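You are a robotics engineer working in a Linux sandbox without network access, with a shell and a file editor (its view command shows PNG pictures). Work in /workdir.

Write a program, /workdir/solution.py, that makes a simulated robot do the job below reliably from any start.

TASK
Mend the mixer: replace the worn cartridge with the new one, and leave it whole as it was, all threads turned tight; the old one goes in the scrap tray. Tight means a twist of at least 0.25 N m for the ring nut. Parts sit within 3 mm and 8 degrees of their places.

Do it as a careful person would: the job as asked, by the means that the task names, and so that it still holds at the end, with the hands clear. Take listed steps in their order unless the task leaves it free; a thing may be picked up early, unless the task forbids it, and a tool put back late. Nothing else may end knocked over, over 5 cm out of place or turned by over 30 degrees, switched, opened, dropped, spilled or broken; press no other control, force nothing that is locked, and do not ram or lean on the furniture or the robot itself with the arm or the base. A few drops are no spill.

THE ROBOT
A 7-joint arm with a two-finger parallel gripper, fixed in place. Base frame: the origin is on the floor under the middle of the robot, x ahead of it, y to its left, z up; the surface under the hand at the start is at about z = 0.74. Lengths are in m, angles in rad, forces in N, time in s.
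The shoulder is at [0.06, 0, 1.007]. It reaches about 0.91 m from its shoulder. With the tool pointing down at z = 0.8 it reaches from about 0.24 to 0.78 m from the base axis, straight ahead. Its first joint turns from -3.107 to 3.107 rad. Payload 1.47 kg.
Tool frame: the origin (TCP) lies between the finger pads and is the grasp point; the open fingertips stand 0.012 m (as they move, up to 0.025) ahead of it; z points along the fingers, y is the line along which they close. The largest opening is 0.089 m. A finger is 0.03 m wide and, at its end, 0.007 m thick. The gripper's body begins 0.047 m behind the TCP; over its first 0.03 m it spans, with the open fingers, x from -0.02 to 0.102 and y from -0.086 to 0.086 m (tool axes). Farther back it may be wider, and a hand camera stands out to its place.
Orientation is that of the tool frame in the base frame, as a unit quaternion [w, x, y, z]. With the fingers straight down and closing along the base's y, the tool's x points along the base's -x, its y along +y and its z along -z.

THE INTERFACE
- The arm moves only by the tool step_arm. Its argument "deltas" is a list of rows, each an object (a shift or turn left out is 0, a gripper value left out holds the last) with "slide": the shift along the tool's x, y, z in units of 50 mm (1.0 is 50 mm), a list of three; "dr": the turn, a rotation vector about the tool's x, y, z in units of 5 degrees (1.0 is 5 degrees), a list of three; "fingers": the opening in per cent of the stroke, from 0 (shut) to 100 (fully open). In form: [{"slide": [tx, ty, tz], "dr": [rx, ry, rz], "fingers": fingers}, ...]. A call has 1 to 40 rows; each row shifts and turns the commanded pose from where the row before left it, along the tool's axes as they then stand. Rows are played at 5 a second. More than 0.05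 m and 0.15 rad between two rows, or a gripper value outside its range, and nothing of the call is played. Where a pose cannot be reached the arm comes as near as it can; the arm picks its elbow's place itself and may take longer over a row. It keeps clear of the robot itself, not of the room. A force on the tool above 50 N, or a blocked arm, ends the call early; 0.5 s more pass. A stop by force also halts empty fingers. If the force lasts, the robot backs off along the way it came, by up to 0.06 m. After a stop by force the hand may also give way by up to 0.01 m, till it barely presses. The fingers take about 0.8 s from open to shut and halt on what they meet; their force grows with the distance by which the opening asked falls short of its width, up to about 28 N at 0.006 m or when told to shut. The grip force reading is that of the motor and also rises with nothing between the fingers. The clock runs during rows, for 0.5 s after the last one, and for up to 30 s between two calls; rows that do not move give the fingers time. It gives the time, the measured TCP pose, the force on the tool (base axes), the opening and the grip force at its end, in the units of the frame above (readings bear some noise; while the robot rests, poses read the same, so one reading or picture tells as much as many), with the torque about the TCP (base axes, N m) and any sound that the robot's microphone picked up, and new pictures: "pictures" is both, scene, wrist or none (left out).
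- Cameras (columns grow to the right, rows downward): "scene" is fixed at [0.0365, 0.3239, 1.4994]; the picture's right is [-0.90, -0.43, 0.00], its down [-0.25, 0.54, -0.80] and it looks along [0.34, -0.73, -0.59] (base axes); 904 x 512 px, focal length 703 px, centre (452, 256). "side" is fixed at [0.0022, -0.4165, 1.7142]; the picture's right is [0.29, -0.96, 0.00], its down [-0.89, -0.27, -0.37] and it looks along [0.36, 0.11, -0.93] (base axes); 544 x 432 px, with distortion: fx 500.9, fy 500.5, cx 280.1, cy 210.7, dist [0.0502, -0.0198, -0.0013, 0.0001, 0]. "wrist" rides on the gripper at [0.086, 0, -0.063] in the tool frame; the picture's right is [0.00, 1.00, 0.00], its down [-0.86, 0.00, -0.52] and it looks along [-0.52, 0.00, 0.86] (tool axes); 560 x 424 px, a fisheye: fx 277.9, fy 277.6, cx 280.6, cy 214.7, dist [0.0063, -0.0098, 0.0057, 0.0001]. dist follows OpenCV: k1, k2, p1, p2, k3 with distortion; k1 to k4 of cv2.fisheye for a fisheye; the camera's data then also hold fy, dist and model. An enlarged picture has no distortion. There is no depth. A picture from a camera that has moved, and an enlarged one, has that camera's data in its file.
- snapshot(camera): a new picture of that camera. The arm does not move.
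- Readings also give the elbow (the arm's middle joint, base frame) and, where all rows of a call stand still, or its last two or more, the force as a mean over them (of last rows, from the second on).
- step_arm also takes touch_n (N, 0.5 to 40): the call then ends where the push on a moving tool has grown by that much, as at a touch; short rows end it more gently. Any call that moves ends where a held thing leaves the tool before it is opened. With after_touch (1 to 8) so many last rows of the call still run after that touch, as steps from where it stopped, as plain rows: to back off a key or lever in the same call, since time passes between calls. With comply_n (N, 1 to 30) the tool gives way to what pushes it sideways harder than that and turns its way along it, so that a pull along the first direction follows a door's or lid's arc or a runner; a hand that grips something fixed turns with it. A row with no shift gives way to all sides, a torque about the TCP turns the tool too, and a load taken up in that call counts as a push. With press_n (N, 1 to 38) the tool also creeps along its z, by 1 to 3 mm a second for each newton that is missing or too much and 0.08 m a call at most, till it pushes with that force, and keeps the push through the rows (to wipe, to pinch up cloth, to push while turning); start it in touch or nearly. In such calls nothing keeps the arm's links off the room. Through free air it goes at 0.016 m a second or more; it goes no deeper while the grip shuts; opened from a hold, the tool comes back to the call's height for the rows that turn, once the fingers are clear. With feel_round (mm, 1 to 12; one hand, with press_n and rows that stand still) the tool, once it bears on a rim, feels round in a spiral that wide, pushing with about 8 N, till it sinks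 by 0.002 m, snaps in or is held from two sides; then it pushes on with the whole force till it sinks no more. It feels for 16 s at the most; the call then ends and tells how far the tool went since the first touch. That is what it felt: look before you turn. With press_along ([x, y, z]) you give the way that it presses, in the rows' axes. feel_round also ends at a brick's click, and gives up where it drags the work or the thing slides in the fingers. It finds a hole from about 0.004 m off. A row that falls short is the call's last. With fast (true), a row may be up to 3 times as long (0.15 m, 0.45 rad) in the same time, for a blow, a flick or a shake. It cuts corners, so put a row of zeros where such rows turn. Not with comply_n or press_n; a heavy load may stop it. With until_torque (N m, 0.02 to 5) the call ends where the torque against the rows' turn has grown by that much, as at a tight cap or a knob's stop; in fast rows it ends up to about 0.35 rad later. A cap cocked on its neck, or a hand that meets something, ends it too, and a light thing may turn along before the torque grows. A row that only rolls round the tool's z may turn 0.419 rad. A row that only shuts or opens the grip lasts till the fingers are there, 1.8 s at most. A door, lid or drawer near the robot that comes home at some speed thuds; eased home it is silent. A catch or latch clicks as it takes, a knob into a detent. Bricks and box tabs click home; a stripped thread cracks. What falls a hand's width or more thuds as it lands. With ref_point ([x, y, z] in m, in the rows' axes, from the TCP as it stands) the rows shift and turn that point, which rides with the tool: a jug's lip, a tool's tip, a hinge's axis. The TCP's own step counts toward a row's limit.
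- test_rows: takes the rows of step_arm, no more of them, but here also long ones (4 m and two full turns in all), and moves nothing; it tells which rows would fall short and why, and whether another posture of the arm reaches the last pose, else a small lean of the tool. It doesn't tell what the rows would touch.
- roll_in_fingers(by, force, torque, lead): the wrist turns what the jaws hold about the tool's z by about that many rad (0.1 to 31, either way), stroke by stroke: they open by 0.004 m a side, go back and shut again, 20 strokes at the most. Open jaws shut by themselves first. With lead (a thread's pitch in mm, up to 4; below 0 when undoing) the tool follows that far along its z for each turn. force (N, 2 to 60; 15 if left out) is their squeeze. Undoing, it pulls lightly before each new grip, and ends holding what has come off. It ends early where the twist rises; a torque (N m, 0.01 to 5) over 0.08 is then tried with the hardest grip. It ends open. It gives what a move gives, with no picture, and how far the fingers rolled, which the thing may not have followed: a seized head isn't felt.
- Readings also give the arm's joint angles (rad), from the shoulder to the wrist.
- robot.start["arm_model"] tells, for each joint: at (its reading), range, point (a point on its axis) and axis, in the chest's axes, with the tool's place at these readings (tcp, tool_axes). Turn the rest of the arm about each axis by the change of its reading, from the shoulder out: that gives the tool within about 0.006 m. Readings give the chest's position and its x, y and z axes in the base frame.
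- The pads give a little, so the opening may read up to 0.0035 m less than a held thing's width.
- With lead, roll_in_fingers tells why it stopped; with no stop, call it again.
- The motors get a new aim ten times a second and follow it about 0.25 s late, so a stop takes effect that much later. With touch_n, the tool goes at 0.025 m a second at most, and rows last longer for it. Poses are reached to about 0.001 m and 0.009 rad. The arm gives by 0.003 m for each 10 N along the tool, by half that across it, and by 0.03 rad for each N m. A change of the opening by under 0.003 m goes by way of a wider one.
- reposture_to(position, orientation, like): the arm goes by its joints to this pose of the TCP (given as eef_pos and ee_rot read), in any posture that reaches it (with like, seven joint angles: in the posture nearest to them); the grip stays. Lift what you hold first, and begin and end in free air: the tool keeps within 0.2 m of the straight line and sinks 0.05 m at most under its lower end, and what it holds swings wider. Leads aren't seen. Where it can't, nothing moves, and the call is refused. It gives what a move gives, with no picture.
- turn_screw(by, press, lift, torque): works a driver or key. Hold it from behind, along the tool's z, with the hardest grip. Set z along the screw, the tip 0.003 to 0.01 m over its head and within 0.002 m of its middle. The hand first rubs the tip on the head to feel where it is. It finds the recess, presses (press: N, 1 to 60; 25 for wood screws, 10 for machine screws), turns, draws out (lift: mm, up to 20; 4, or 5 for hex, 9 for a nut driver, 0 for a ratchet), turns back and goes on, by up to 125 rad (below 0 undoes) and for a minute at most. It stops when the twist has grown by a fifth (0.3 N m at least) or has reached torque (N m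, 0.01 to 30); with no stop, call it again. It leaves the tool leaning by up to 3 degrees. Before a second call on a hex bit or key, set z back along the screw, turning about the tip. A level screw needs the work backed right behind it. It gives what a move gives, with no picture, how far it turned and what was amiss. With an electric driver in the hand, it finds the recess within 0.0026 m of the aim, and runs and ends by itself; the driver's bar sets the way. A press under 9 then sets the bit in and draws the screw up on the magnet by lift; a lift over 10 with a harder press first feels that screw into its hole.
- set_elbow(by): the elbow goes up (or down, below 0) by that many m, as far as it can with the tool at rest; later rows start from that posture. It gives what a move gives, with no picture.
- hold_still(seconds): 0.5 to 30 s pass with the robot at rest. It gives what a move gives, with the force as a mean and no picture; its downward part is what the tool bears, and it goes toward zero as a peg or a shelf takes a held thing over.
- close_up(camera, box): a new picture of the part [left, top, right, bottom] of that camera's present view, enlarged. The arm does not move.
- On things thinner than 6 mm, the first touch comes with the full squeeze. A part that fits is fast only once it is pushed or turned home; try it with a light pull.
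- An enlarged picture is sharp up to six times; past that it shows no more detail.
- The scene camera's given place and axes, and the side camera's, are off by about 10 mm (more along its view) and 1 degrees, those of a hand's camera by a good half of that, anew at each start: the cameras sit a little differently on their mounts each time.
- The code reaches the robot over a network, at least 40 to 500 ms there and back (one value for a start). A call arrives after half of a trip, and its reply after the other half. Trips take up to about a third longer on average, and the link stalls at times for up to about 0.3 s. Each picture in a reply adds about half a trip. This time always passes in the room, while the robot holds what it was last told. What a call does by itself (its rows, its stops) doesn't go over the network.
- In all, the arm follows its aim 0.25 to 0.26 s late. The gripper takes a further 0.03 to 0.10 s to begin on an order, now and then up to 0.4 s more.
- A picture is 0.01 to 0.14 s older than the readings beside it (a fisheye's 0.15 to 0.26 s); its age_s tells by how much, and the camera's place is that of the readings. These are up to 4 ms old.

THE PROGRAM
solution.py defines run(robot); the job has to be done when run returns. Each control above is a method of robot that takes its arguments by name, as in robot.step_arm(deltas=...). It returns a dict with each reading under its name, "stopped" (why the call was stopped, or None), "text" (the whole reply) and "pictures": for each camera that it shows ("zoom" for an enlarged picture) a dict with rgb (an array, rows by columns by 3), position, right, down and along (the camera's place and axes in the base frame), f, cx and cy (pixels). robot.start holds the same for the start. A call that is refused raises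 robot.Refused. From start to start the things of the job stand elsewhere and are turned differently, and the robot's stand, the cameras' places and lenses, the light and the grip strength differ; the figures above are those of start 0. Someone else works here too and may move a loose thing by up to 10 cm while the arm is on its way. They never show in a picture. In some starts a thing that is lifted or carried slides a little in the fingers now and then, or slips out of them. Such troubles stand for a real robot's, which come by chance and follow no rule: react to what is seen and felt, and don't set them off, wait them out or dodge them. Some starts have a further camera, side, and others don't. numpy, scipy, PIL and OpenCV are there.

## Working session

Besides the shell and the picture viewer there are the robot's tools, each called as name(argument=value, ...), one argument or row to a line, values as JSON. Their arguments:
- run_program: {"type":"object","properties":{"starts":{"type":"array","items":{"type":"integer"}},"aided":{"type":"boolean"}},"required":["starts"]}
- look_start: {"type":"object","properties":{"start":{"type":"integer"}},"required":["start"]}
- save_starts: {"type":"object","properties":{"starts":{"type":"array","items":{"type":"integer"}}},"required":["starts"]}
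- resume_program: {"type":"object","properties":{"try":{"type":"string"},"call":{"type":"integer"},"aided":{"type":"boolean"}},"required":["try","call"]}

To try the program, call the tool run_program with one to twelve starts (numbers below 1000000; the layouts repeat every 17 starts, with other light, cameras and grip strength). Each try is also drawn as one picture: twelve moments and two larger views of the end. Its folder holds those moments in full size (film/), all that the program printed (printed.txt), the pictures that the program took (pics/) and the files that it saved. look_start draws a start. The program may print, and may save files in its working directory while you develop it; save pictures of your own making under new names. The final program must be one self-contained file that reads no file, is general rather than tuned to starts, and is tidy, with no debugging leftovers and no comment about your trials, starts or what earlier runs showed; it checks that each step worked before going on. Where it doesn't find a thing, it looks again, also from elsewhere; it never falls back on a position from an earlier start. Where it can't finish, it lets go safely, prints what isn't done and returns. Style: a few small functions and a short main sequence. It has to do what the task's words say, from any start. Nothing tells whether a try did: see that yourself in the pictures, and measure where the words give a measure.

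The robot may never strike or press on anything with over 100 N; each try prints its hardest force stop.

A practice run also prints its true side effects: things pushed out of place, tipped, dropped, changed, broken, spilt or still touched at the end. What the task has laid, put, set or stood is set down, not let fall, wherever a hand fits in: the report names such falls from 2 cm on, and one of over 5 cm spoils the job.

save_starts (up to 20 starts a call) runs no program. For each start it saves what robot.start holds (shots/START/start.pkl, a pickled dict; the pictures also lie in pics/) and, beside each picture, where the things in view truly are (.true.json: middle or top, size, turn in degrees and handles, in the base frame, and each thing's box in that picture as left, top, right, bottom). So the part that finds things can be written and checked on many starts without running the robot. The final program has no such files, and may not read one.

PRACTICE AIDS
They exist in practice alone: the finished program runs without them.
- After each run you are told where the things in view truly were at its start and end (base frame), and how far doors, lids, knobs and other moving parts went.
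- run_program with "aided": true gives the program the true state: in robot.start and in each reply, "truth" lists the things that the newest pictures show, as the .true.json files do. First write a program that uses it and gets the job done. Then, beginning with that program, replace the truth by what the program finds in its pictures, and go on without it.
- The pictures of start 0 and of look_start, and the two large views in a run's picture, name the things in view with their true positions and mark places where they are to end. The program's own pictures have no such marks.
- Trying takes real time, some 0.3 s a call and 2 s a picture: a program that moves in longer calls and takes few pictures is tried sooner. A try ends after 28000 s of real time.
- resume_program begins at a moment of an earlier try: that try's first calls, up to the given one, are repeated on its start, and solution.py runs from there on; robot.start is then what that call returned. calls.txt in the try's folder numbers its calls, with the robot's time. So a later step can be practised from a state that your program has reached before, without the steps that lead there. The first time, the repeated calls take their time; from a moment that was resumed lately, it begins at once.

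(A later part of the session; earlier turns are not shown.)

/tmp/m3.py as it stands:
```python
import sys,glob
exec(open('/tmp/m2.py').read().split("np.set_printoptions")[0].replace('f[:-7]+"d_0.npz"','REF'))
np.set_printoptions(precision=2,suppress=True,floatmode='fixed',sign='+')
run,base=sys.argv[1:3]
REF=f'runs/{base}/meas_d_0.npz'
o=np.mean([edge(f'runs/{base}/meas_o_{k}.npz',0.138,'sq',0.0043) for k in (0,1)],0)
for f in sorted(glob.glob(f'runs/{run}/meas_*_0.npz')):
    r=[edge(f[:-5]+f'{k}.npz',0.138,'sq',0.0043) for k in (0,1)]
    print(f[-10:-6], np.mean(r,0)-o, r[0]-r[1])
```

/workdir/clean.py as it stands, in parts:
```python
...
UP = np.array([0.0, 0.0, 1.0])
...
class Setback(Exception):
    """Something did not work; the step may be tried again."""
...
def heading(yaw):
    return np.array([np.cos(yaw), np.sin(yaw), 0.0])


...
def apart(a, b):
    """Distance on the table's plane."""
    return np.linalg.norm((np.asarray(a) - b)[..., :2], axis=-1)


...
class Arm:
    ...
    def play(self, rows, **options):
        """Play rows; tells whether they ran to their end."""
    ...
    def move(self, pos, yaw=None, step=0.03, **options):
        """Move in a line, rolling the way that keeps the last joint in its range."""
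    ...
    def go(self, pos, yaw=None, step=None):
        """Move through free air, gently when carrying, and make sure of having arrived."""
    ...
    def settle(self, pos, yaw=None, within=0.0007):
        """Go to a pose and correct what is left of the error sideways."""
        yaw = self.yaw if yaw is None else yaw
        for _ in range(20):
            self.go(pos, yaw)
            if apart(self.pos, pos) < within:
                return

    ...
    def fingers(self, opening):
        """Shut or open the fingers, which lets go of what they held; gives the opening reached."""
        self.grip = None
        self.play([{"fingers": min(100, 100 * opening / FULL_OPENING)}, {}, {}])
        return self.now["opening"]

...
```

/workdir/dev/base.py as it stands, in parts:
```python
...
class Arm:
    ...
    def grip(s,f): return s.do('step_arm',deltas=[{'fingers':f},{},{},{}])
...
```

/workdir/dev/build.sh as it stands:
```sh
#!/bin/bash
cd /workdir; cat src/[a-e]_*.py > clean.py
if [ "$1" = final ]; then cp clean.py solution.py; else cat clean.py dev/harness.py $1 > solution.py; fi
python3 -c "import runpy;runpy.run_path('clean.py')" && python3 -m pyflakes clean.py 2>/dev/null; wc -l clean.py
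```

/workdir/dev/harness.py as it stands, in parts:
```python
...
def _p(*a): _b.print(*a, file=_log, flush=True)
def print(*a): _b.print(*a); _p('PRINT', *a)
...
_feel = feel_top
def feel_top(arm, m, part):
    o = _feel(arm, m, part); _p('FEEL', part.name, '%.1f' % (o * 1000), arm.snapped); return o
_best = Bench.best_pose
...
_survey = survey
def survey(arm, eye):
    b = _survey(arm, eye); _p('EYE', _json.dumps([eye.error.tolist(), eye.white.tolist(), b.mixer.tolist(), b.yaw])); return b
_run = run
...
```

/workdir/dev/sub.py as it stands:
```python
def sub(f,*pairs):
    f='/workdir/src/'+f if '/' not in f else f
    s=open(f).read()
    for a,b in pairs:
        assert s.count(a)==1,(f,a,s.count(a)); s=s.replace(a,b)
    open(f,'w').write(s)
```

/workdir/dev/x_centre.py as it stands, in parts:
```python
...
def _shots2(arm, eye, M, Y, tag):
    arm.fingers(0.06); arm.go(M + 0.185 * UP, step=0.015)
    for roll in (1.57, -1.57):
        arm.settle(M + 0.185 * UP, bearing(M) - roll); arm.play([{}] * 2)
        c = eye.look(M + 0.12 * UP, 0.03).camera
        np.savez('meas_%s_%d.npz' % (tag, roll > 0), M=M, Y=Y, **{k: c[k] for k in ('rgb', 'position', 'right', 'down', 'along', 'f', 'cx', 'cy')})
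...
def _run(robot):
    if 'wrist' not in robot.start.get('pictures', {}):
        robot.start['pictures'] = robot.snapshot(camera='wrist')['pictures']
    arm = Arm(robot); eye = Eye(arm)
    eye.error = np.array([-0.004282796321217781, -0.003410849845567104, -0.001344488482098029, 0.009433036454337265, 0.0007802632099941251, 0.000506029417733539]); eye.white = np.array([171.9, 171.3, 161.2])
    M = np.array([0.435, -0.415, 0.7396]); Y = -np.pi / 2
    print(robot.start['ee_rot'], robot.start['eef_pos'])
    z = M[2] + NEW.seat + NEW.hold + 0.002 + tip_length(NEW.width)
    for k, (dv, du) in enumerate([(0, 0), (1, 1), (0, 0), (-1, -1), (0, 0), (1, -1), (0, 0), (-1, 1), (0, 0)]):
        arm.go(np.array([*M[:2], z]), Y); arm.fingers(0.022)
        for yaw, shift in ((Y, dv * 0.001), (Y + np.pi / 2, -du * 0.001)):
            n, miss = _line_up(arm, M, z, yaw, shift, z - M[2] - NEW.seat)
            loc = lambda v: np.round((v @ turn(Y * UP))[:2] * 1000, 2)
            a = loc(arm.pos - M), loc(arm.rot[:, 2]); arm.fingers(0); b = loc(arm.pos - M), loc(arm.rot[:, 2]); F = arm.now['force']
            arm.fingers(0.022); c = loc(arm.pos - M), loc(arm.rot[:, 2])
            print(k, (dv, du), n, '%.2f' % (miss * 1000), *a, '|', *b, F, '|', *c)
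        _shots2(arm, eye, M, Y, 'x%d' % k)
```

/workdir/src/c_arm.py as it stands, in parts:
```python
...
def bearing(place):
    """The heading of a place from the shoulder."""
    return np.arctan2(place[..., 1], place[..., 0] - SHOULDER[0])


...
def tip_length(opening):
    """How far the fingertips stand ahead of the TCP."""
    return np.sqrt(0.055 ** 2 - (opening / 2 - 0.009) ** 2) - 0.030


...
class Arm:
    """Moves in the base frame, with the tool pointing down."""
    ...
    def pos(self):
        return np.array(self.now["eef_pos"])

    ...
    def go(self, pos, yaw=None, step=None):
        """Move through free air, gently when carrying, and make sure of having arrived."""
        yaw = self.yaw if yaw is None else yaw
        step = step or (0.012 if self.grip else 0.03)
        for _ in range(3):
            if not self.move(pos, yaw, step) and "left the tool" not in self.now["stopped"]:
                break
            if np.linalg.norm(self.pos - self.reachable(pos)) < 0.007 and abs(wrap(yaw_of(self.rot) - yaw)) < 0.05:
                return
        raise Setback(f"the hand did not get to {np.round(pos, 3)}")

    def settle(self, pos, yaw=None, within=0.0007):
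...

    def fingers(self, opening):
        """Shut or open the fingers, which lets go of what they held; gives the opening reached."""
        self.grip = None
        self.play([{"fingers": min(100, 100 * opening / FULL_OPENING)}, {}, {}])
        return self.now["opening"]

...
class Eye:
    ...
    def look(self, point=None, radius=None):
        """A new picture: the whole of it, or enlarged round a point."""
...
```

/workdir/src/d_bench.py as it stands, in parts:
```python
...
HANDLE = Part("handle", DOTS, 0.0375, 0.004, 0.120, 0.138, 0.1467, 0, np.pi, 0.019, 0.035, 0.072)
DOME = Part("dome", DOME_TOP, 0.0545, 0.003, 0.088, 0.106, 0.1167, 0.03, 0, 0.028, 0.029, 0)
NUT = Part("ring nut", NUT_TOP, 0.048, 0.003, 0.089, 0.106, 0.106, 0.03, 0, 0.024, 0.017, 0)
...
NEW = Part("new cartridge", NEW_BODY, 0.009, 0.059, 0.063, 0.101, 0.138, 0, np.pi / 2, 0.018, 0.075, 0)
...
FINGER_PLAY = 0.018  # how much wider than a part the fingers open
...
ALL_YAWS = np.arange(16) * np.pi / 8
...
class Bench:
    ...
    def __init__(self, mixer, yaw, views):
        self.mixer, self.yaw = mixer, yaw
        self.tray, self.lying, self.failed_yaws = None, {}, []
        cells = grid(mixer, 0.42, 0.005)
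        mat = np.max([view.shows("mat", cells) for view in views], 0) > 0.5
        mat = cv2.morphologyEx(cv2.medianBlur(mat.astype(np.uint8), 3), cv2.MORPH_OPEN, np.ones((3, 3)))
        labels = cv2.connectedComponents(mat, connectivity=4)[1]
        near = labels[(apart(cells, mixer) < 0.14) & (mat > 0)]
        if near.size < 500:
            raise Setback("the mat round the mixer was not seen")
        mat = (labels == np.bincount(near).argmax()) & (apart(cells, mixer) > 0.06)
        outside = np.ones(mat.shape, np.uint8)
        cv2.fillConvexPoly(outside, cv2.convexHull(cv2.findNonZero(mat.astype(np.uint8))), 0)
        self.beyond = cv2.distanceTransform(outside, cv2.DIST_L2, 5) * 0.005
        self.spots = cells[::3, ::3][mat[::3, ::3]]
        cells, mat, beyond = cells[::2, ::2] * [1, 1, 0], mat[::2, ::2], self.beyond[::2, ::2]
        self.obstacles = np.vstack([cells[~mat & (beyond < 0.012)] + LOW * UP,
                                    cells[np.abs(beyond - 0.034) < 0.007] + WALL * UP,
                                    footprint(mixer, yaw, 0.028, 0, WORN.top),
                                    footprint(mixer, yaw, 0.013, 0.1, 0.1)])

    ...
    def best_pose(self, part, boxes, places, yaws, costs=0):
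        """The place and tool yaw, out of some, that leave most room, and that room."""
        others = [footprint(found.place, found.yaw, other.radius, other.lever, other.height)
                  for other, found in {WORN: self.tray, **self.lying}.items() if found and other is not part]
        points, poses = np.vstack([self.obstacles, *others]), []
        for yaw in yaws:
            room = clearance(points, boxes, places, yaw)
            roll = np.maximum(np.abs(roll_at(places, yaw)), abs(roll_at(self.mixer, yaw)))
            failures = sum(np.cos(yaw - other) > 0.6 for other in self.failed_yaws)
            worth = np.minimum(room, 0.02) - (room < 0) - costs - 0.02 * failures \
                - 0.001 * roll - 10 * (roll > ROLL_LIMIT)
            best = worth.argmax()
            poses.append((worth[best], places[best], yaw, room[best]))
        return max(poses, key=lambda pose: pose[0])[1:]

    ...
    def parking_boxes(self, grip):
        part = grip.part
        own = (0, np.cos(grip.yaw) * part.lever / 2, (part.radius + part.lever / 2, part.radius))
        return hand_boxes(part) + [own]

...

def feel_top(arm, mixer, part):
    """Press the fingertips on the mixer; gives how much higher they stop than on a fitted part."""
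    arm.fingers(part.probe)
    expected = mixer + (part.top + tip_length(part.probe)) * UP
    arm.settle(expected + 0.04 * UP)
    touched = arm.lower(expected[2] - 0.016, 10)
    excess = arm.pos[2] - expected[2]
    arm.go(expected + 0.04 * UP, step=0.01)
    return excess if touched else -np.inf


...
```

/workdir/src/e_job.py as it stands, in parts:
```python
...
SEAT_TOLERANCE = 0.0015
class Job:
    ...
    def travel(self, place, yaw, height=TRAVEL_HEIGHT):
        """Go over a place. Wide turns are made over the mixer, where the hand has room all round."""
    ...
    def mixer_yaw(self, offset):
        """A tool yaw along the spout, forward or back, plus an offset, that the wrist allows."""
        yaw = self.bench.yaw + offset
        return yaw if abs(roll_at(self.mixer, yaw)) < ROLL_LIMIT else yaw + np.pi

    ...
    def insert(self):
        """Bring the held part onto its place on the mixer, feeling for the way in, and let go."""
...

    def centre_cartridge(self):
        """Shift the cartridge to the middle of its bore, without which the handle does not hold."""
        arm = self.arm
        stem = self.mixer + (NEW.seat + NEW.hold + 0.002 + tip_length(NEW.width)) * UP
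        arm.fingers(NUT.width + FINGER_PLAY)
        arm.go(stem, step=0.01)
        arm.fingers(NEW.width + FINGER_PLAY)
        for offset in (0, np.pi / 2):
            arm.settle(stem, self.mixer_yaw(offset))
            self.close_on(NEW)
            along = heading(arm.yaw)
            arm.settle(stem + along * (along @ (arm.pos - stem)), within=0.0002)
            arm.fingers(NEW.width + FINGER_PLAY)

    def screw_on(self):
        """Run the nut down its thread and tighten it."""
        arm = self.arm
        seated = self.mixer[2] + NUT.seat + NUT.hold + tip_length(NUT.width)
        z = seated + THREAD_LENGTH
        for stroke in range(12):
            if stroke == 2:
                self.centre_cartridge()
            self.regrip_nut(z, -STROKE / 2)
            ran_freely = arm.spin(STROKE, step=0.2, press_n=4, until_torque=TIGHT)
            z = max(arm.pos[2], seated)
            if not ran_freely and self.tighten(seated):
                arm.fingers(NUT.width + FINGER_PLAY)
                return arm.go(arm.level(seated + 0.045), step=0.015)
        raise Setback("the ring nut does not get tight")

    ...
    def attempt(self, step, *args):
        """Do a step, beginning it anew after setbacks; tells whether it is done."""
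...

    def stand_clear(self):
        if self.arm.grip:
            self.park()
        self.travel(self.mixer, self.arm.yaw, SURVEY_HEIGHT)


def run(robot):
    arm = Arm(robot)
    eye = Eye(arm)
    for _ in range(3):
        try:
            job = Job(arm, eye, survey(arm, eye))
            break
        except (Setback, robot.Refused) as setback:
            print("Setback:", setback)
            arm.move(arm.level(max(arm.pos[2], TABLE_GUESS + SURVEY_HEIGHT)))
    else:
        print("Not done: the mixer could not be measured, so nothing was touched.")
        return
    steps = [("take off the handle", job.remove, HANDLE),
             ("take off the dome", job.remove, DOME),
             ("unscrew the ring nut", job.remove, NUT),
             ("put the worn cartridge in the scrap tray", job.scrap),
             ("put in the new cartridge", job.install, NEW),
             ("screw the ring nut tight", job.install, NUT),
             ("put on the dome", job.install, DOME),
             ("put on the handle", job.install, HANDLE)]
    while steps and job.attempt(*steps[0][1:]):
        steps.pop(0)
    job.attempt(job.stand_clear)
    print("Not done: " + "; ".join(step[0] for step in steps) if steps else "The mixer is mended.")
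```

resume_program(
  try="023_start219",
  call=424,
  aided=true,
)

```text
start 219: the program ran to its end; ended at 891 s after 33 calls; force stops 0; side effects: none; picture: runs/030_start219/film.png
truly, at the start (base frame, m): new cartridge middle [0.532, 0.41, 0.777], turned 115.0 degrees; dome cover middle [0.365, 0.485, 0.843], turned 0.0 degrees; mixer handle middle [0.401, 0.485, 0.878], turned 0.0 degrees; scrap top [0.326, 0.332, 0.744], turned 139.0 degrees; carrier handle middle [0.127, 0.315, 0.828], turned 0.0 degrees; green collar middle [-0.01, 0.41, 0.749], turned 0.0 degrees; pink hood middle [0.105, 0.405, 0.763], turned 0.0 degrees; vent insert middle [-0.009, 0.315, 0.749], turned 0.0 degrees; vent insert middle [0.057, 0.315, 0.749], turned 0.0 degrees; vent insert middle [-0.075, 0.315, 0.749], turned 0.0 degrees; pink collar middle [-0.095, 0.41, 0.749], turned 0.0 degrees; yellow hood middle [0.105, 0.485, 0.763], turned 0.0 degrees; bottle teat middle [-0.164, 0.315, 0.758], turned 0.0 degrees; yellow collar middle [-0.18, 0.41, 0.749], turned 0.0 degrees; bottle carrier middle [-0.095, 0.533, 0.753], turned 0.0 degrees; green hood middle [0.105, 0.57, 0.763], turned 0.0 degrees
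truly, at the end (base frame, m): new cartridge middle [0.365, 0.484, 0.84], turned 180.0 degrees; dome cover middle [0.365, 0.485, 0.843], turned 0.0 degrees; mixer handle middle [0.401, 0.486, 0.878], turned 3.0 degrees; worn cartridge middle [0.332, 0.328, 0.781], turned 68.0 degrees; scrap top [0.326, 0.332, 0.744], turned 139.0 degrees; tap leaflet middle [0.373, 0.698, 0.873], turned 2.0 degrees; scrap tray middle [0.326, 0.332, 0.754], turned 139.0 degrees; carrier handle middle [0.127, 0.315, 0.828], turned 0.0 degrees; yellow hood middle [0.105, 0.485, 0.763], turned 0.0 degrees; pink hood middle [0.105, 0.405, 0.763], turned 0.0 degrees; green hood middle [0.105, 0.57, 0.763], turned 0.0 degrees; vent insert middle [0.057, 0.315, 0.749], turned 0.0 degrees; green collar middle [-0.01, 0.41, 0.749], turned 0.0 degrees; vent insert middle [-0.009, 0.315, 0.749], turned 0.0 degrees
10 160 True [-0.9, -2.1, 10.1] 0.9104 -> False
10 320 True [-1.3, -3.2, 10.9] 0.9105 -> False
25 160 True [-5.4, -9.1, 24.7] 0.9107 -> True
```

```bash
cd /workdir && python3 - <<'E'
s=open('dev/x_centre.py').read()
head=s[:s.index("    for k, (dv, du)")]
open('dev/x_centre.py','w').write(head+'''
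    p = np.array([*M[:2], z]); k = 0
    for yaw, seq in ((Y, (2.5, -0.6, -1.0, -1.4, -1.8, -2.4, 1.0, 1.4, 1.8)), (Y + np.pi / 2, (2.5, -1.0, -1.4, -1.8, -2.4, 1.0, 1.4, 1.8))):
        for R in seq:
            arm.go(p + 0.03 * UP, yaw); arm.fingers(0.025)
            d = heading(yaw + np.pi / 2) * np.sign(R)
            arm.settle(p + 0.004 * d, yaw)
            e = (arm.pos - p) @ d
            w = arm.fingers(2 * (e - abs(R) / 1000 + 0.0045)); arm.play([{}] * 2); w = arm.now['opening']
            print('x%02d' % k, R, 'reached %.2f' % (1000 * ((arm.pos - p) @ d - w / 2 + 0.0045)), 'hand %.2f %.2f' % (e * 1000, (arm.pos - p) @ d * 1000), arm.now['force'])
            arm.fingers(0.025)
            _shots2(arm, eye, M, Y, 'x%02d' % k); k += 1
''')
E
dev/build.sh dev/x_centre.py
```

```text
957 clean.py
```

resume_program(
  try="024_start227",
  call=309,
  aided=true,
)

```text
start 227: the program ran to its end; ended at 1030 s after 323 calls; force stops 0; side effects: none; picture: runs/031_start227/film.png
truly, at the start (base frame, m): new cartridge middle [0.26, -0.354, 0.777], turned 38.0 degrees; dome cover middle [0.435, -0.415, 0.843], turned -90.0 degrees; mixer handle middle [0.435, -0.451, 0.878], turned -90.0 degrees; scrap top [0.316, -0.571, 0.744], turned -20.0 degrees; carrier handle middle [0.265, -0.177, 0.828], turned -90.0 degrees
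truly, at the end (base frame, m): new cartridge middle [0.435, -0.415, 0.84], turned -90.0 degrees; ring nut middle [0.435, -0.415, 0.84], turned 137.0 degrees; dome cover middle [0.33, -0.326, 0.754], turned 29.0 degrees; mixer handle middle [0.42, -0.284, 0.758], turned -90.0 degrees; worn cartridge middle [0.316, -0.574, 0.781], turned 0.0 degrees; scrap top [0.316, -0.572, 0.744], turned -20.0 degrees; tap leaflet middle [0.641, -0.432, 0.873], turned -105.0 degrees; scrap tray middle [0.316, -0.572, 0.754], turned -20.0 degrees; carrier handle middle [0.265, -0.177, 0.828], turned -90.0 degrees; yellow hood middle [0.435, -0.155, 0.763], turned -90.0 degrees; pink hood middle [0.355, -0.155, 0.763], turned -90.0 degrees; green hood middle [0.52, -0.155, 0.763], turned -90.0 degrees; vent insert middle [0.265, -0.107, 0.749], turned -90.0 degrees; green collar middle [0.36, -0.04, 0.749], turned -90.0 degrees; vent insert middle [0.265, -0.041, 0.749], turned -90.0 degrees
[0.001, -0.052, 0.999, 0.003] [0.4348, -0.415, 0.9243]
x00 2.5 reached 1.45 hand 4.00 3.30 [-3.1, 1.1, 1.1]
x01 -0.6 reached 0.90 hand 4.20 4.20 [1.5, 0.1, 0.5]
x02 -1.0 reached 1.10 hand 4.40 4.30 [0.4, -0.9, -0.4]
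x03 -1.4 reached 0.85 hand 3.60 3.40 [1.3, 1.7, -0.4]
x04 -1.8 reached 1.30 hand 4.00 3.60 [2.3, 0.2, 1.7]
x05 -2.4 reached 1.30 hand 3.50 2.80 [3.2, 0.0, 1.4]
x06 1.0 reached 0.70 hand 3.50 3.20 [-0.8, 0.1, -0.8]
x07 1.4 reached 0.90 hand 4.00 3.50 [-0.6, 0.0, 0.0]
x08 1.8 reached 1.40 hand 3.70 3.50 [-1.9, 0.2, 0.5]
x09 2.5 reached 1.75 hand 4.00 3.70 [0.0, -2.5, -0.5]
x10 -1.0 reached 0.75 hand 3.90 3.70 [0.0, -0.1, -0.4]
x11 -1.4 reached 1.20 hand 3.90 3.70 [0.7, 1.6, 0.9]
x12 -1.8 reached 1.25 hand 4.50 3.90 [-0.3, 1.6, 0.2]
x13 -2.4 reached 1.45 hand 3.90 3.30 [0.1, 2.7, 0.3]
x14 1.0 reached 0.95 hand 3.60 3.50 [0.3, -0.1, -0.2]
x15 1.4 reached 1.30 hand 4.20 4.20 [-0.5, -0.5, -0.3]
x16 1.8 reached 1.80 hand 4.00 3.80 [0.0, -1.8, 1.2]
```

```bash
cd /workdir && python3 /tmp/m3.py 031_start227 024_start227
```

```text
_x00 [+0.18 -0.28 -0.06] [+1.49 -0.86 -0.82]
_x01 [+0.14 -0.48 +0.12] [+1.39 -0.89 +0.07]
_x02 [+0.30 -0.54 +0.10] [+1.33 -0.93 +0.00]
_x03 [+0.18 -0.26 +0.27] [+1.61 -1.24 -0.42]
_x04 [+0.22 +0.31 +0.24] [+1.38 -0.68 -0.29]
_x05 [+0.04 +0.30 +0.25] [+1.55 -0.64 -0.33]
_x06 [+0.22 +0.52 +0.55] [+1.49 -0.44 -0.05]
_x07 [+0.17 +0.27 +0.11] [+1.67 -1.11 -0.49]
_x08 [-0.02 -0.07 +0.07] [+1.49 -0.77 -0.77]
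_x09 [+0.54 -0.14 +0.08] [+1.36 -0.89 -0.71]
_x10 [+0.26 -0.05 -0.07] [+1.48 -0.72 +0.51]
_x11 [-0.11 -0.26 +0.40] [+1.33 -0.64 -0.11]
_x12 [-0.66 -0.27 +0.46] [+1.07 -0.71 -0.21]
_x13 [-0.47 -0.15 +0.20] [+1.41 -0.62 +0.07]
_x14 [-0.63 -0.02 +0.08] [+1.64 -1.09 +0.05]
_x15 [-0.78 -0.05 +0.24] [+1.44 -0.97 +0.09]
_x16 [+0.26 +0.00 +0.07] [+1.26 -1.16 -0.35]
```

```bash
cd /workdir && python3 - <<'E'
s=open('dev/x_centre.py').read()
head=s[:s.index("    p = np.array([*M[:2], z]); k = 0")]
open('dev/x_centre.py','w').write(head+'''
    p = np.array([*M[:2], z])
    for k in range(10):
        for yaw in (Y, Y + np.pi / 2):
            arm.go(p + 0.03 * UP * (yaw == Y), yaw); arm.fingers(0.025)
            arm.settle(p, yaw); arm.fingers(0.012)
            d = heading(yaw + np.pi / 2) * (-1) ** k; out = []
            for i, R in enumerate(np.linspace(0.0037, 0.0023, 14)):
                arm.move(p + d * R * (-1) ** i, yaw, step=0.004); out.append(((arm.pos - p) @ d) * 1000)
            arm.move(p, yaw)
            print('x%02d' % k, np.round(out, 1), arm.now['opening'])
            arm.fingers(0.025)
        _shots2(arm, eye, M, Y, 'x%02d' % k)
''')
E
dev/build.sh dev/x_centre.py
```

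```text
957 clean.py
```

resume_program(
  try="024_start227",
  call=309,
  aided=true,
)

```text
start 227: the program ran to its end; ended at 1250 s after 537 calls; force stops 0; side effects: none; picture: runs/032_start227/film.png
truly, at the start (base frame, m): new cartridge middle [0.26, -0.354, 0.777], turned 38.0 degrees; dome cover middle [0.435, -0.415, 0.843], turned -90.0 degrees; mixer handle middle [0.435, -0.451, 0.878], turned -90.0 degrees; scrap top [0.316, -0.571, 0.744], turned -20.0 degrees; carrier handle middle [0.265, -0.177, 0.828], turned -90.0 degrees
truly, at the end (base frame, m): new cartridge middle [0.435, -0.415, 0.84], turned -89.0 degrees; ring nut middle [0.435, -0.415, 0.84], turned 137.0 degrees; dome cover middle [0.33, -0.326, 0.754], turned 29.0 degrees; mixer handle middle [0.42, -0.284, 0.758], turned -90.0 degrees; worn cartridge middle [0.316, -0.574, 0.781], turned 0.0 degrees; scrap top [0.316, -0.572, 0.744], turned -20.0 degrees; tap leaflet middle [0.641, -0.432, 0.873], turned -105.0 degrees; scrap tray middle [0.316, -0.572, 0.754], turned -20.0 degrees; carrier handle middle [0.265, -0.177, 0.828], turned -90.0 degrees; yellow hood middle [0.435, -0.155, 0.763], turned -90.0 degrees; pink hood middle [0.355, -0.155, 0.763], turned -90.0 degrees; green hood middle [0.52, -0.155, 0.763], turned -90.0 degrees; vent insert middle [0.265, -0.107, 0.749], turned -90.0 degrees; green collar middle [0.36, -0.04, 0.749], turned -90.0 degrees; vent insert middle [0.265, -0.041, 0.749], turned -90.0 degrees
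[0.001, -0.052, 0.999, 0.003] [0.4348, -0.415, 0.9243]
x00 [ 2.9 -2.9  2.6 -2.9  3.  -2.8  2.9 -1.9  2.8 -2.7  3.1 -2.5  2.1 -2.5] 0.0123
x00 [ 3.5 -2.7  3.  -3.2  3.2 -2.6  3.2 -2.2  2.7 -2.9  2.1 -2.1  3.  -2.5] 0.0127
x01 [ 2.6 -2.9  2.8 -2.9  2.8 -2.6  2.9 -2.1  1.8 -2.   2.7 -1.7  1.9 -2.1] 0.0124
x01 [ 3.1 -2.8  3.1 -2.2  2.7 -2.3  2.9 -2.5  2.7 -2.6  2.3 -2.4  2.7 -2.4] 0.0124
x02 [ 3.  -2.6  3.  -3.1  2.9 -3.   2.5 -2.2  2.8 -2.8  2.2 -2.8  1.4 -1.7] 0.0124
x02 [ 3.5 -2.5  2.7 -2.9  2.9 -2.8  2.9 -2.9  2.2 -2.2  2.2 -2.6  1.2 -2.4] 0.0125
x03 [ 2.8 -2.4  2.8 -2.7  3.  -2.7  2.9 -2.4  3.  -2.9  2.4 -2.3  2.5 -2.2] 0.0127
x03 [ 3.  -2.2  2.8 -2.8  2.9 -2.9  2.7 -3.   2.3 -2.4  2.6 -2.4  2.3 -2.2] 0.0123
x04 [ 3.1 -2.7  2.5 -2.9  3.  -2.5  1.9 -2.9  1.8 -1.7  3.  -2.4  1.8 -2.6] 0.0124
x04 [ 3.  -2.7  3.7 -2.1  2.5 -2.8  2.4 -3.   2.  -2.2  2.9 -2.5  2.1 -1.6] 0.0121
x05 [ 2.2 -3.1  2.5 -2.9  3.  -1.8  3.  -2.7  2.5 -2.1  2.  -2.1  2.7 -2.6] 0.0123
x05 [ 2.7 -3.   3.  -1.9  3.  -1.9  2.8 -2.2  2.5 -2.5  1.9 -2.6  2.4 -2.7] 0.0124
x06 [ 3.1 -2.9  2.8 -2.8  2.6 -2.7  2.8 -2.9  2.9 -1.5  2.  -2.5  1.6 -2.5] 0.0125
x06 [ 3.1 -2.9  3.2 -3.1  3.1 -3.   2.9 -2.8  2.8 -1.4  1.7 -2.6  2.1 -2.2] 0.0121
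x07 [ 3.1 -3.3  2.7 -2.6  2.9 -2.6  1.7 -2.9  2.8 -2.3  2.9 -1.9  1.6 -2.5] 0.0124
x07 [ 2.9 -3.3  3.1 -2.6  2.6 -2.5  2.9 -3.1  2.2 -3.   2.8 -2.   2.6 -1.8] 0.0119
x08 [ 3.2 -2.5  2.3 -2.9  2.8 -2.8  2.5 -2.9  2.5 -2.   2.4 -2.5  2.2 -1.6] 0.0117
x08 [ 3.1 -2.8  3.1 -2.6  2.7 -2.8  2.8 -2.7  2.  -2.8  2.5 -2.9  2.8 -2. ] 0.0119
x09 [ 2.7 -2.9  2.8 -2.9  3.2 -2.6  2.8 -2.2  2.7 -2.   2.5 -2.2  1.3 -2.6] 0.0121
x09 [ 2.6 -3.   2.5 -2.4  3.1 -2.   2.8 -2.2  2.7 -3.1  1.9 -1.9  1.5 -2. ] 0.0119
```

```bash
cd /workdir && python3 /tmp/m3.py 032_start227 024_start227
```

```text
_x00 [-0.13 -0.12 +0.03] [+1.40 -1.04 -0.09]
_x01 [-0.40 -0.16 +0.12] [+1.65 -0.77 -0.26]
_x02 [-0.31 -0.28 +0.01] [+1.27 -0.95 -0.20]
_x03 [-0.12 -0.11 +0.08] [+1.66 -1.04 -0.17]
_x04 [-0.26 -0.16 +0.07] [+1.53 -0.87 +0.07]
_x05 [-0.20 -0.27 -0.10] [+1.46 -0.94 -0.46]
_x06 [-0.11 -0.01 -0.04] [+1.36 -0.84 -0.36]
_x07 [-0.51 -0.05 +0.66] [+1.42 -0.81 -0.35]
_x08 [-0.34 +0.17 +0.09] [+1.36 -0.99 +0.12]
_x09 [-0.27 -0.13 +0.89] [+1.41 -0.52 -0.26]
```

```bash
cd /workdir && cat dev/sub.py; grep -l "slipped" runs/0*/log.txt | while read f; do echo == $f; n=$(grep -n "slipped" $f | head -1 | cut -d: -f1); sed -n "$((n-3)),$((n+1))p" $f | grep -v "^PIC" | cut -c1-210; done
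```

```text
def sub(f,*pairs):
    f='/workdir/src/'+f if '/' not in f else f
    s=open(f).read()
    for a,b in pairs:
        assert s.count(a)==1,(f,a,s.count(a)); s=s.replace(a,b)
    open(f,'w').write(s)
== runs/019_start205/log.txt
  #143 step park t250 [0.4188, 0.3517, 0.96] y180.0 F [-1.2, -0.3, -1.1] T 0.0 o 0.0485 j 0.044 -2.367  
  #145 step park>set_down t253 [0.4204, 0.3469, 0.7833] y180.0 F [-0.5, -0.4, -0.4] T -0.01 o 0.0212 j 0.01 -2.37  
PRINT Setback: the ring nut slipped out of the fingers
  #146 step recover t254 [0.4205, 0.3471, 0.7832] y180.0 F [-0.6, 0.1, -0.2] T -0.02 o 0.0388 j 0.01 -2.37  
== runs/019_start208/log.txt
  #338 step pick_from_mat>lift t609 [0.3941, 0.3048, 0.7801] y89.2 F [-0.2, -0.6, -1.4] T 0.02 o 0.0376 j -0.22 -0.895  
  #339 step pick_from_mat>lift t610 [0.394, 0.3044, 0.819] y89.4 F [-0.5, -1.0, -0.4] T 0.01 o 0.0376 j -0.227 -0.876  
  #340 step pick_from_mat>lift t612 [0.3938, 0.3049, 0.9604] y89.4 F [-0.4, 0.2, 0.1] T -0.01 o 0.0001 j -0.208 -0.815 thud 
PRINT Setback: the handle slipped out of the fingers
  #341 step recover t614 [0.3944, 0.305, 0.9595] y89.4 F [0.1, -0.6, 0.2] T 0.0 o 0.0178 j -0.206 -0.806  
== runs/019_start209/log.txt
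  #183 step pick_from_mat>grasp t324 [0.4247, 0.3551, 0.8233] y96.6 F [-0.4, 0.6, -0.5] T 0.01 o 0.0091 j 0.365 -0.787  
  #184 step pick_from_mat>lift t326 [0.425, 0.3549, 0.8358] y96.6 F [0.8, 0.1, -0.4] T 0.02 o 0.0086 j 0.375 -0.805  
  #185 step pick_from_mat>lift t327 [0.425, 0.3544, 0.8739] y96.6 F [-0.1, 0.0, 0.1] T -0.02 o 0.0 j 0.391 -0.833  
PRINT Setback: the new cartridge slipped out of the fingers
  #186 step recover t329 [0.425, 0.3544, 0.874] y96.6 F [1.2, 0.1, 0.0] T -0.01 o 0.0181 j 0.391 -0.833  
== runs/019_start210/log.txt
  #191 step pick_from_mat>grasp t364 [0.2601, -0.3557, 0.824] y38.1 F [0.5, -0.2, 0.2] T 0.01 o 0.0092 j -0.279 -1.738  
  #192 step pick_from_mat>lift t365 [0.2608, -0.3553, 0.8359] y38.1 F [-0.7, 1.2, -1.3] T -0.01 o 0.0092 j -0.279 -1.726  
  #193 step pick_from_mat>lift t367 [0.2606, -0.3555, 0.8739] y38.1 F [-0.1, 0.5, -0.6] T 0.0 o 0.0 j -0.281 -1.702  
PRINT Setback: the new cartridge slipped out of the fingers
  #194 step recover t369 [0.2605, -0.3554, 0.8737] y38.1 F [0.2, 0.8, -0.1] T 0.0 o 0.018 j -0.281 -1.702  
== runs/023_start204/log.txt
  #61 step park t108 [0.3457, -0.1754, 0.9586] y89.8 F [0.3, -1.0, -0.8] T -0.03 o 0.0375 j -0.047 -2.098  
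  #63 step park>set_down t111 [0.3445, -0.1758, 0.8328] y89.8 F [-1.0, 0.0, -0.2] T 0.03 o 0.0 j -0.084 -2.1  stopped in row 13: the held thing left the tool; the commanded pose is
PRINT Setback: the handle slipped out of the fingers
  #64 step recover t112 [0.3451, -0.1762, 0.8334] y89.8 F [0.0, -0.2, 0.1] T -0.01 o 0.0181 j -0.082 -2.1  
== runs/023_start222/log.txt
  #198 step pick_from_mat>grasp t362 [0.6599, 0.3298, 0.8246] y148.7 F [-0.9, 0.2, 0.6] T -0.04 o 0.009 j -0.03 -2.103  
  #199 step pick_from_mat>lift t363 [0.6596, 0.3301, 0.8371] y148.7 F [-0.1, 0.1, -1.0] T -0.03 o 0.009 j -0.028 -2.101  
  #200 step pick_from_mat>lift t366 [0.661, 0.33, 0.9226] y148.7 F [-0.8, -0.1, 1.4] T -0.03 o 0.0 j -0.012 -2.096  stopped in row 9: the held thing left the tool; the commanded pose is 
PRINT Setback: the new cartridge slipped out of the fingers
  #201 step recover t367 [0.6606, 0.3297, 0.9209] y148.7 F [-0.2, 0.3, 0.5] T -0.03 o 0.0181 j -0.012 -2.096  
== runs/024_start219/log.txt
  #55 step pick_from_mixer>grasp t92 [0.3644, 0.4848, 0.8888] y-0.5 F [-0.8, -0.7, 0.5] T -0.02 o 0.0376 j -0.035 1.011  
  #56 step pick_from_mixer>lift t94 [0.3642, 0.4846, 0.9009] y-0.5 F [0.5, -0.4, -0.5] T 0.0 o 0.0376 j -0.033 1.011 pop 
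  #57 step pick_from_mixer>lift t96 [0.3648, 0.4846, 0.9598] y-0.1 F [-0.3, 0.3, -0.3] T -0.03 o 0.0 j -0.026 1.002 thud stopped in row 5: the held thing left the tool; the commanded pose is 
PRINT Setback: the handle slipped out of the fingers
  #58 step recover t98 [0.3648, 0.4846, 0.9597] y-0.1 F [-0.7, -0.7, -0.2] T 0.03 o 0.018 j -0.026 1.002  
```

```bash
cd /workdir && python3 - <<'E'
import sys; sys.path.insert(0,'dev')
from sub import sub
s=open('src/e_job.py').read()
a=s.index("    def centre_cartridge"); b=s.index("    def screw_on")
sub('e_job.py',(s[a:b],'''    def centre_cartridge(self):
        """Rock the stem between loose fingers, ever less, which leaves the cartridge in the middle
        of its bore. The handle does not hold on a stem that stands off the middle."""
        arm = self.arm
        stem = self.mixer + (NEW.seat + NEW.hold + 0.002 + tip_length(NEW.width)) * UP
        arm.fingers(NUT.width + FINGER_PLAY)
        arm.go(stem, step=0.01)
        for offset in (0, np.pi / 2):
            arm.settle(stem, self.mixer_yaw(offset))
            arm.fingers(NEW.width + 0.003)
            middle = arm.rock(stem, [0.004] * 8)
            arm.rock(middle, np.linspace(0.0035, 0.0021, 14))
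            arm.fingers(NEW.width + FINGER_PLAY)

'''),
('''        for _ in range(3):
            if abs(feel_top(arm, self.mixer, part)) > SEAT_TOLERANCE:
                raise Setback(f"the {part.name} is not seated")
            if arm.snapped or part not in (DOME, HANDLE):
                return
        raise Setback(f"the {part.name} has not snapped on")
''','''        for force, seconds in ((10, 0), (10, 30), (25, 60)):
            if abs(feel_top(arm, self.mixer, part, force, seconds)) > SEAT_TOLERANCE:
                raise Setback(f"the {part.name} is not seated")
            if arm.snapped or part not in (DOME, HANDLE):
                return
        if part is DOME:
            raise Setback("the dome has not snapped on")
'''),
('''    def stand_clear(self):''','''    def work(self, steps):
        """Do steps in their order; gives the names of those that are left undone."""
        while steps and self.attempt(*steps[0][1:]):
            steps = steps[1:]
        self.attempt(self.stand_clear)
        return [step[0] for step in steps]

    def stand_clear(self):'''),
(s[s.index('    steps = [("take off the handle"'):],'''    strip = [("take off the handle", job.remove, HANDLE),
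             ("take off the dome", job.remove, DOME),
             ("unscrew the ring nut", job.remove, NUT)]
    swap = [("put the worn cartridge in the scrap tray", job.scrap),
            ("put in the new cartridge", job.install, NEW)]
    refit = [("screw the ring nut tight", job.install, NUT),
             ("put on the dome", job.install, DOME),
             ("put on the handle", job.install, HANDLE)]
    undone = job.work(strip + swap + refit)
    for _ in range(2):
        if not undone and not arm.snapped:
            print("The handle does not hold, so the cartridge is centred anew.")
            undone = job.work(strip + refit)
    if not undone and not arm.snapped:
        undone = ["make the handle hold"]
    print("Not done: " + "; ".join(undone) if undone else "The mixer is mended.")
'''))
sub('c_arm.py',('''    def fingers(self, opening):''','''    def rock(self, middle, reaches):
        """Move to and fro along the tool's y; gives the middle between the places reached."""
        across, ends = heading(self.yaw + np.pi / 2), []
        for count, reach in enumerate(reaches):
            self.move(middle + (-1) ** count * reach * across, step=0.004)
            ends.append((self.pos - middle) @ across)
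        self.move(middle)
        return middle + np.mean(ends) * across

    def fingers(self, opening):'''))
sub('d_bench.py',
('def feel_top(arm, mixer, part):','def feel_top(arm, mixer, part, force=10, seconds=0):'),
('''    excess = arm.pos[2] - expected[2]
''','''    excess = arm.pos[2] - expected[2]
    if touched and seconds:
        arm.play([{}] * 5 * seconds, press_n=force)
'''),
('''        self.spots = cells[::3, ::3][mat[::3, ::3]]
''','''        self.spots = cells[::2, ::2][mat[::2, ::2]]
'''),
('''        costs = 0.02 * apart(self.spots, self.mixer) + 0.2 * np.maximum(depth.min() + 0.11 - depth, 0) \\
            + np.abs(reach - np.clip(reach, 0.33, 0.66))
        place, yaw, room = self.best_pose(grip.part, self.parking_boxes(grip), self.spots, ALL_YAWS, costs)
        if room < 0:
            raise Setback(f"there is no free spot for the {grip.part.name}")
        return place, yaw
''','''        costs = 0.02 * apart(self.spots, self.mixer) + 0.2 * np.maximum(depth.min() + 0.11 - depth, 0) \\
            + np.abs(reach - np.clip(reach, 0.33, 0.66)) + 10 * (reach > 0.685)
        return self.best_pose(grip.part, self.parking_boxes(grip), self.spots, ALL_YAWS, costs)[:2]
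'''),
('''np.minimum(room, 0.02) - (room < 0) - costs''','''np.minimum(room, 0.015) + 10 * np.minimum(room, 0) - costs'''))
sub('dev/harness.py',('def feel_top(arm, m, part):\n    o = _feel(arm, m, part)','def feel_top(arm, m, part, *a):\n    o = _feel(arm, m, part, *a)'),
("b = _survey(arm, eye); _p(","b = _survey(arm, eye); import pickle; pickle.dump({k: ({p.name: f and tuple(f) for p, f in v.items()} if k == 'lying' else v and tuple(v) if k == 'tray' else v) for k, v in vars(b).items()}, open('bench.pkl', 'wb')); _p("))
E
cat > dev/x_meas.py <<'E'

def _shots(self, tag):
    arm = self.arm; yaw0 = arm.yaw; M = self.mixer
    arm.fingers(0.075); arm.go(M + 0.185 * UP, step=0.015)
    for roll in (1.57, -1.57):
        arm.settle(M + 0.185 * UP, bearing(M) - roll); arm.play([{}] * 2)
        c = self.eye.look(M + 0.12 * UP, 0.03).camera
        np.savez('meas_%s_%d.npz' % (tag, roll > 0), M=M, Y=self.bench.yaw, **{k: c[k] for k in ('rgb', 'position', 'right', 'down', 'along', 'f', 'cx', 'cy')})
    arm.go(M + 0.185 * UP, yaw0)
_centre, _screw, _pickm, _rock = Job.centre_cartridge, Job.screw_on, Job.pick_from_mixer, Arm.rock
def _c(self): _centre(self); _shots(self, 'b')
def _s(self): _screw(self); _shots(self, 'd')
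def _pm(self, part):
    if part is NUT: self.travel(self.mixer, self.mixer_yaw(0)); _shots(self, 'o')
    _pickm(self, part)
def _r(self, m, r):
    o = _rock(self, m, r); _p('ROCK', m * 1000, o * 1000); return o
Job.centre_cartridge, Job.screw_on, Job.pick_from_mixer, Arm.rock = _c, _s, _pm, _r
E
dev/build.sh dev/x_meas.py
```

```text
977 clean.py
```

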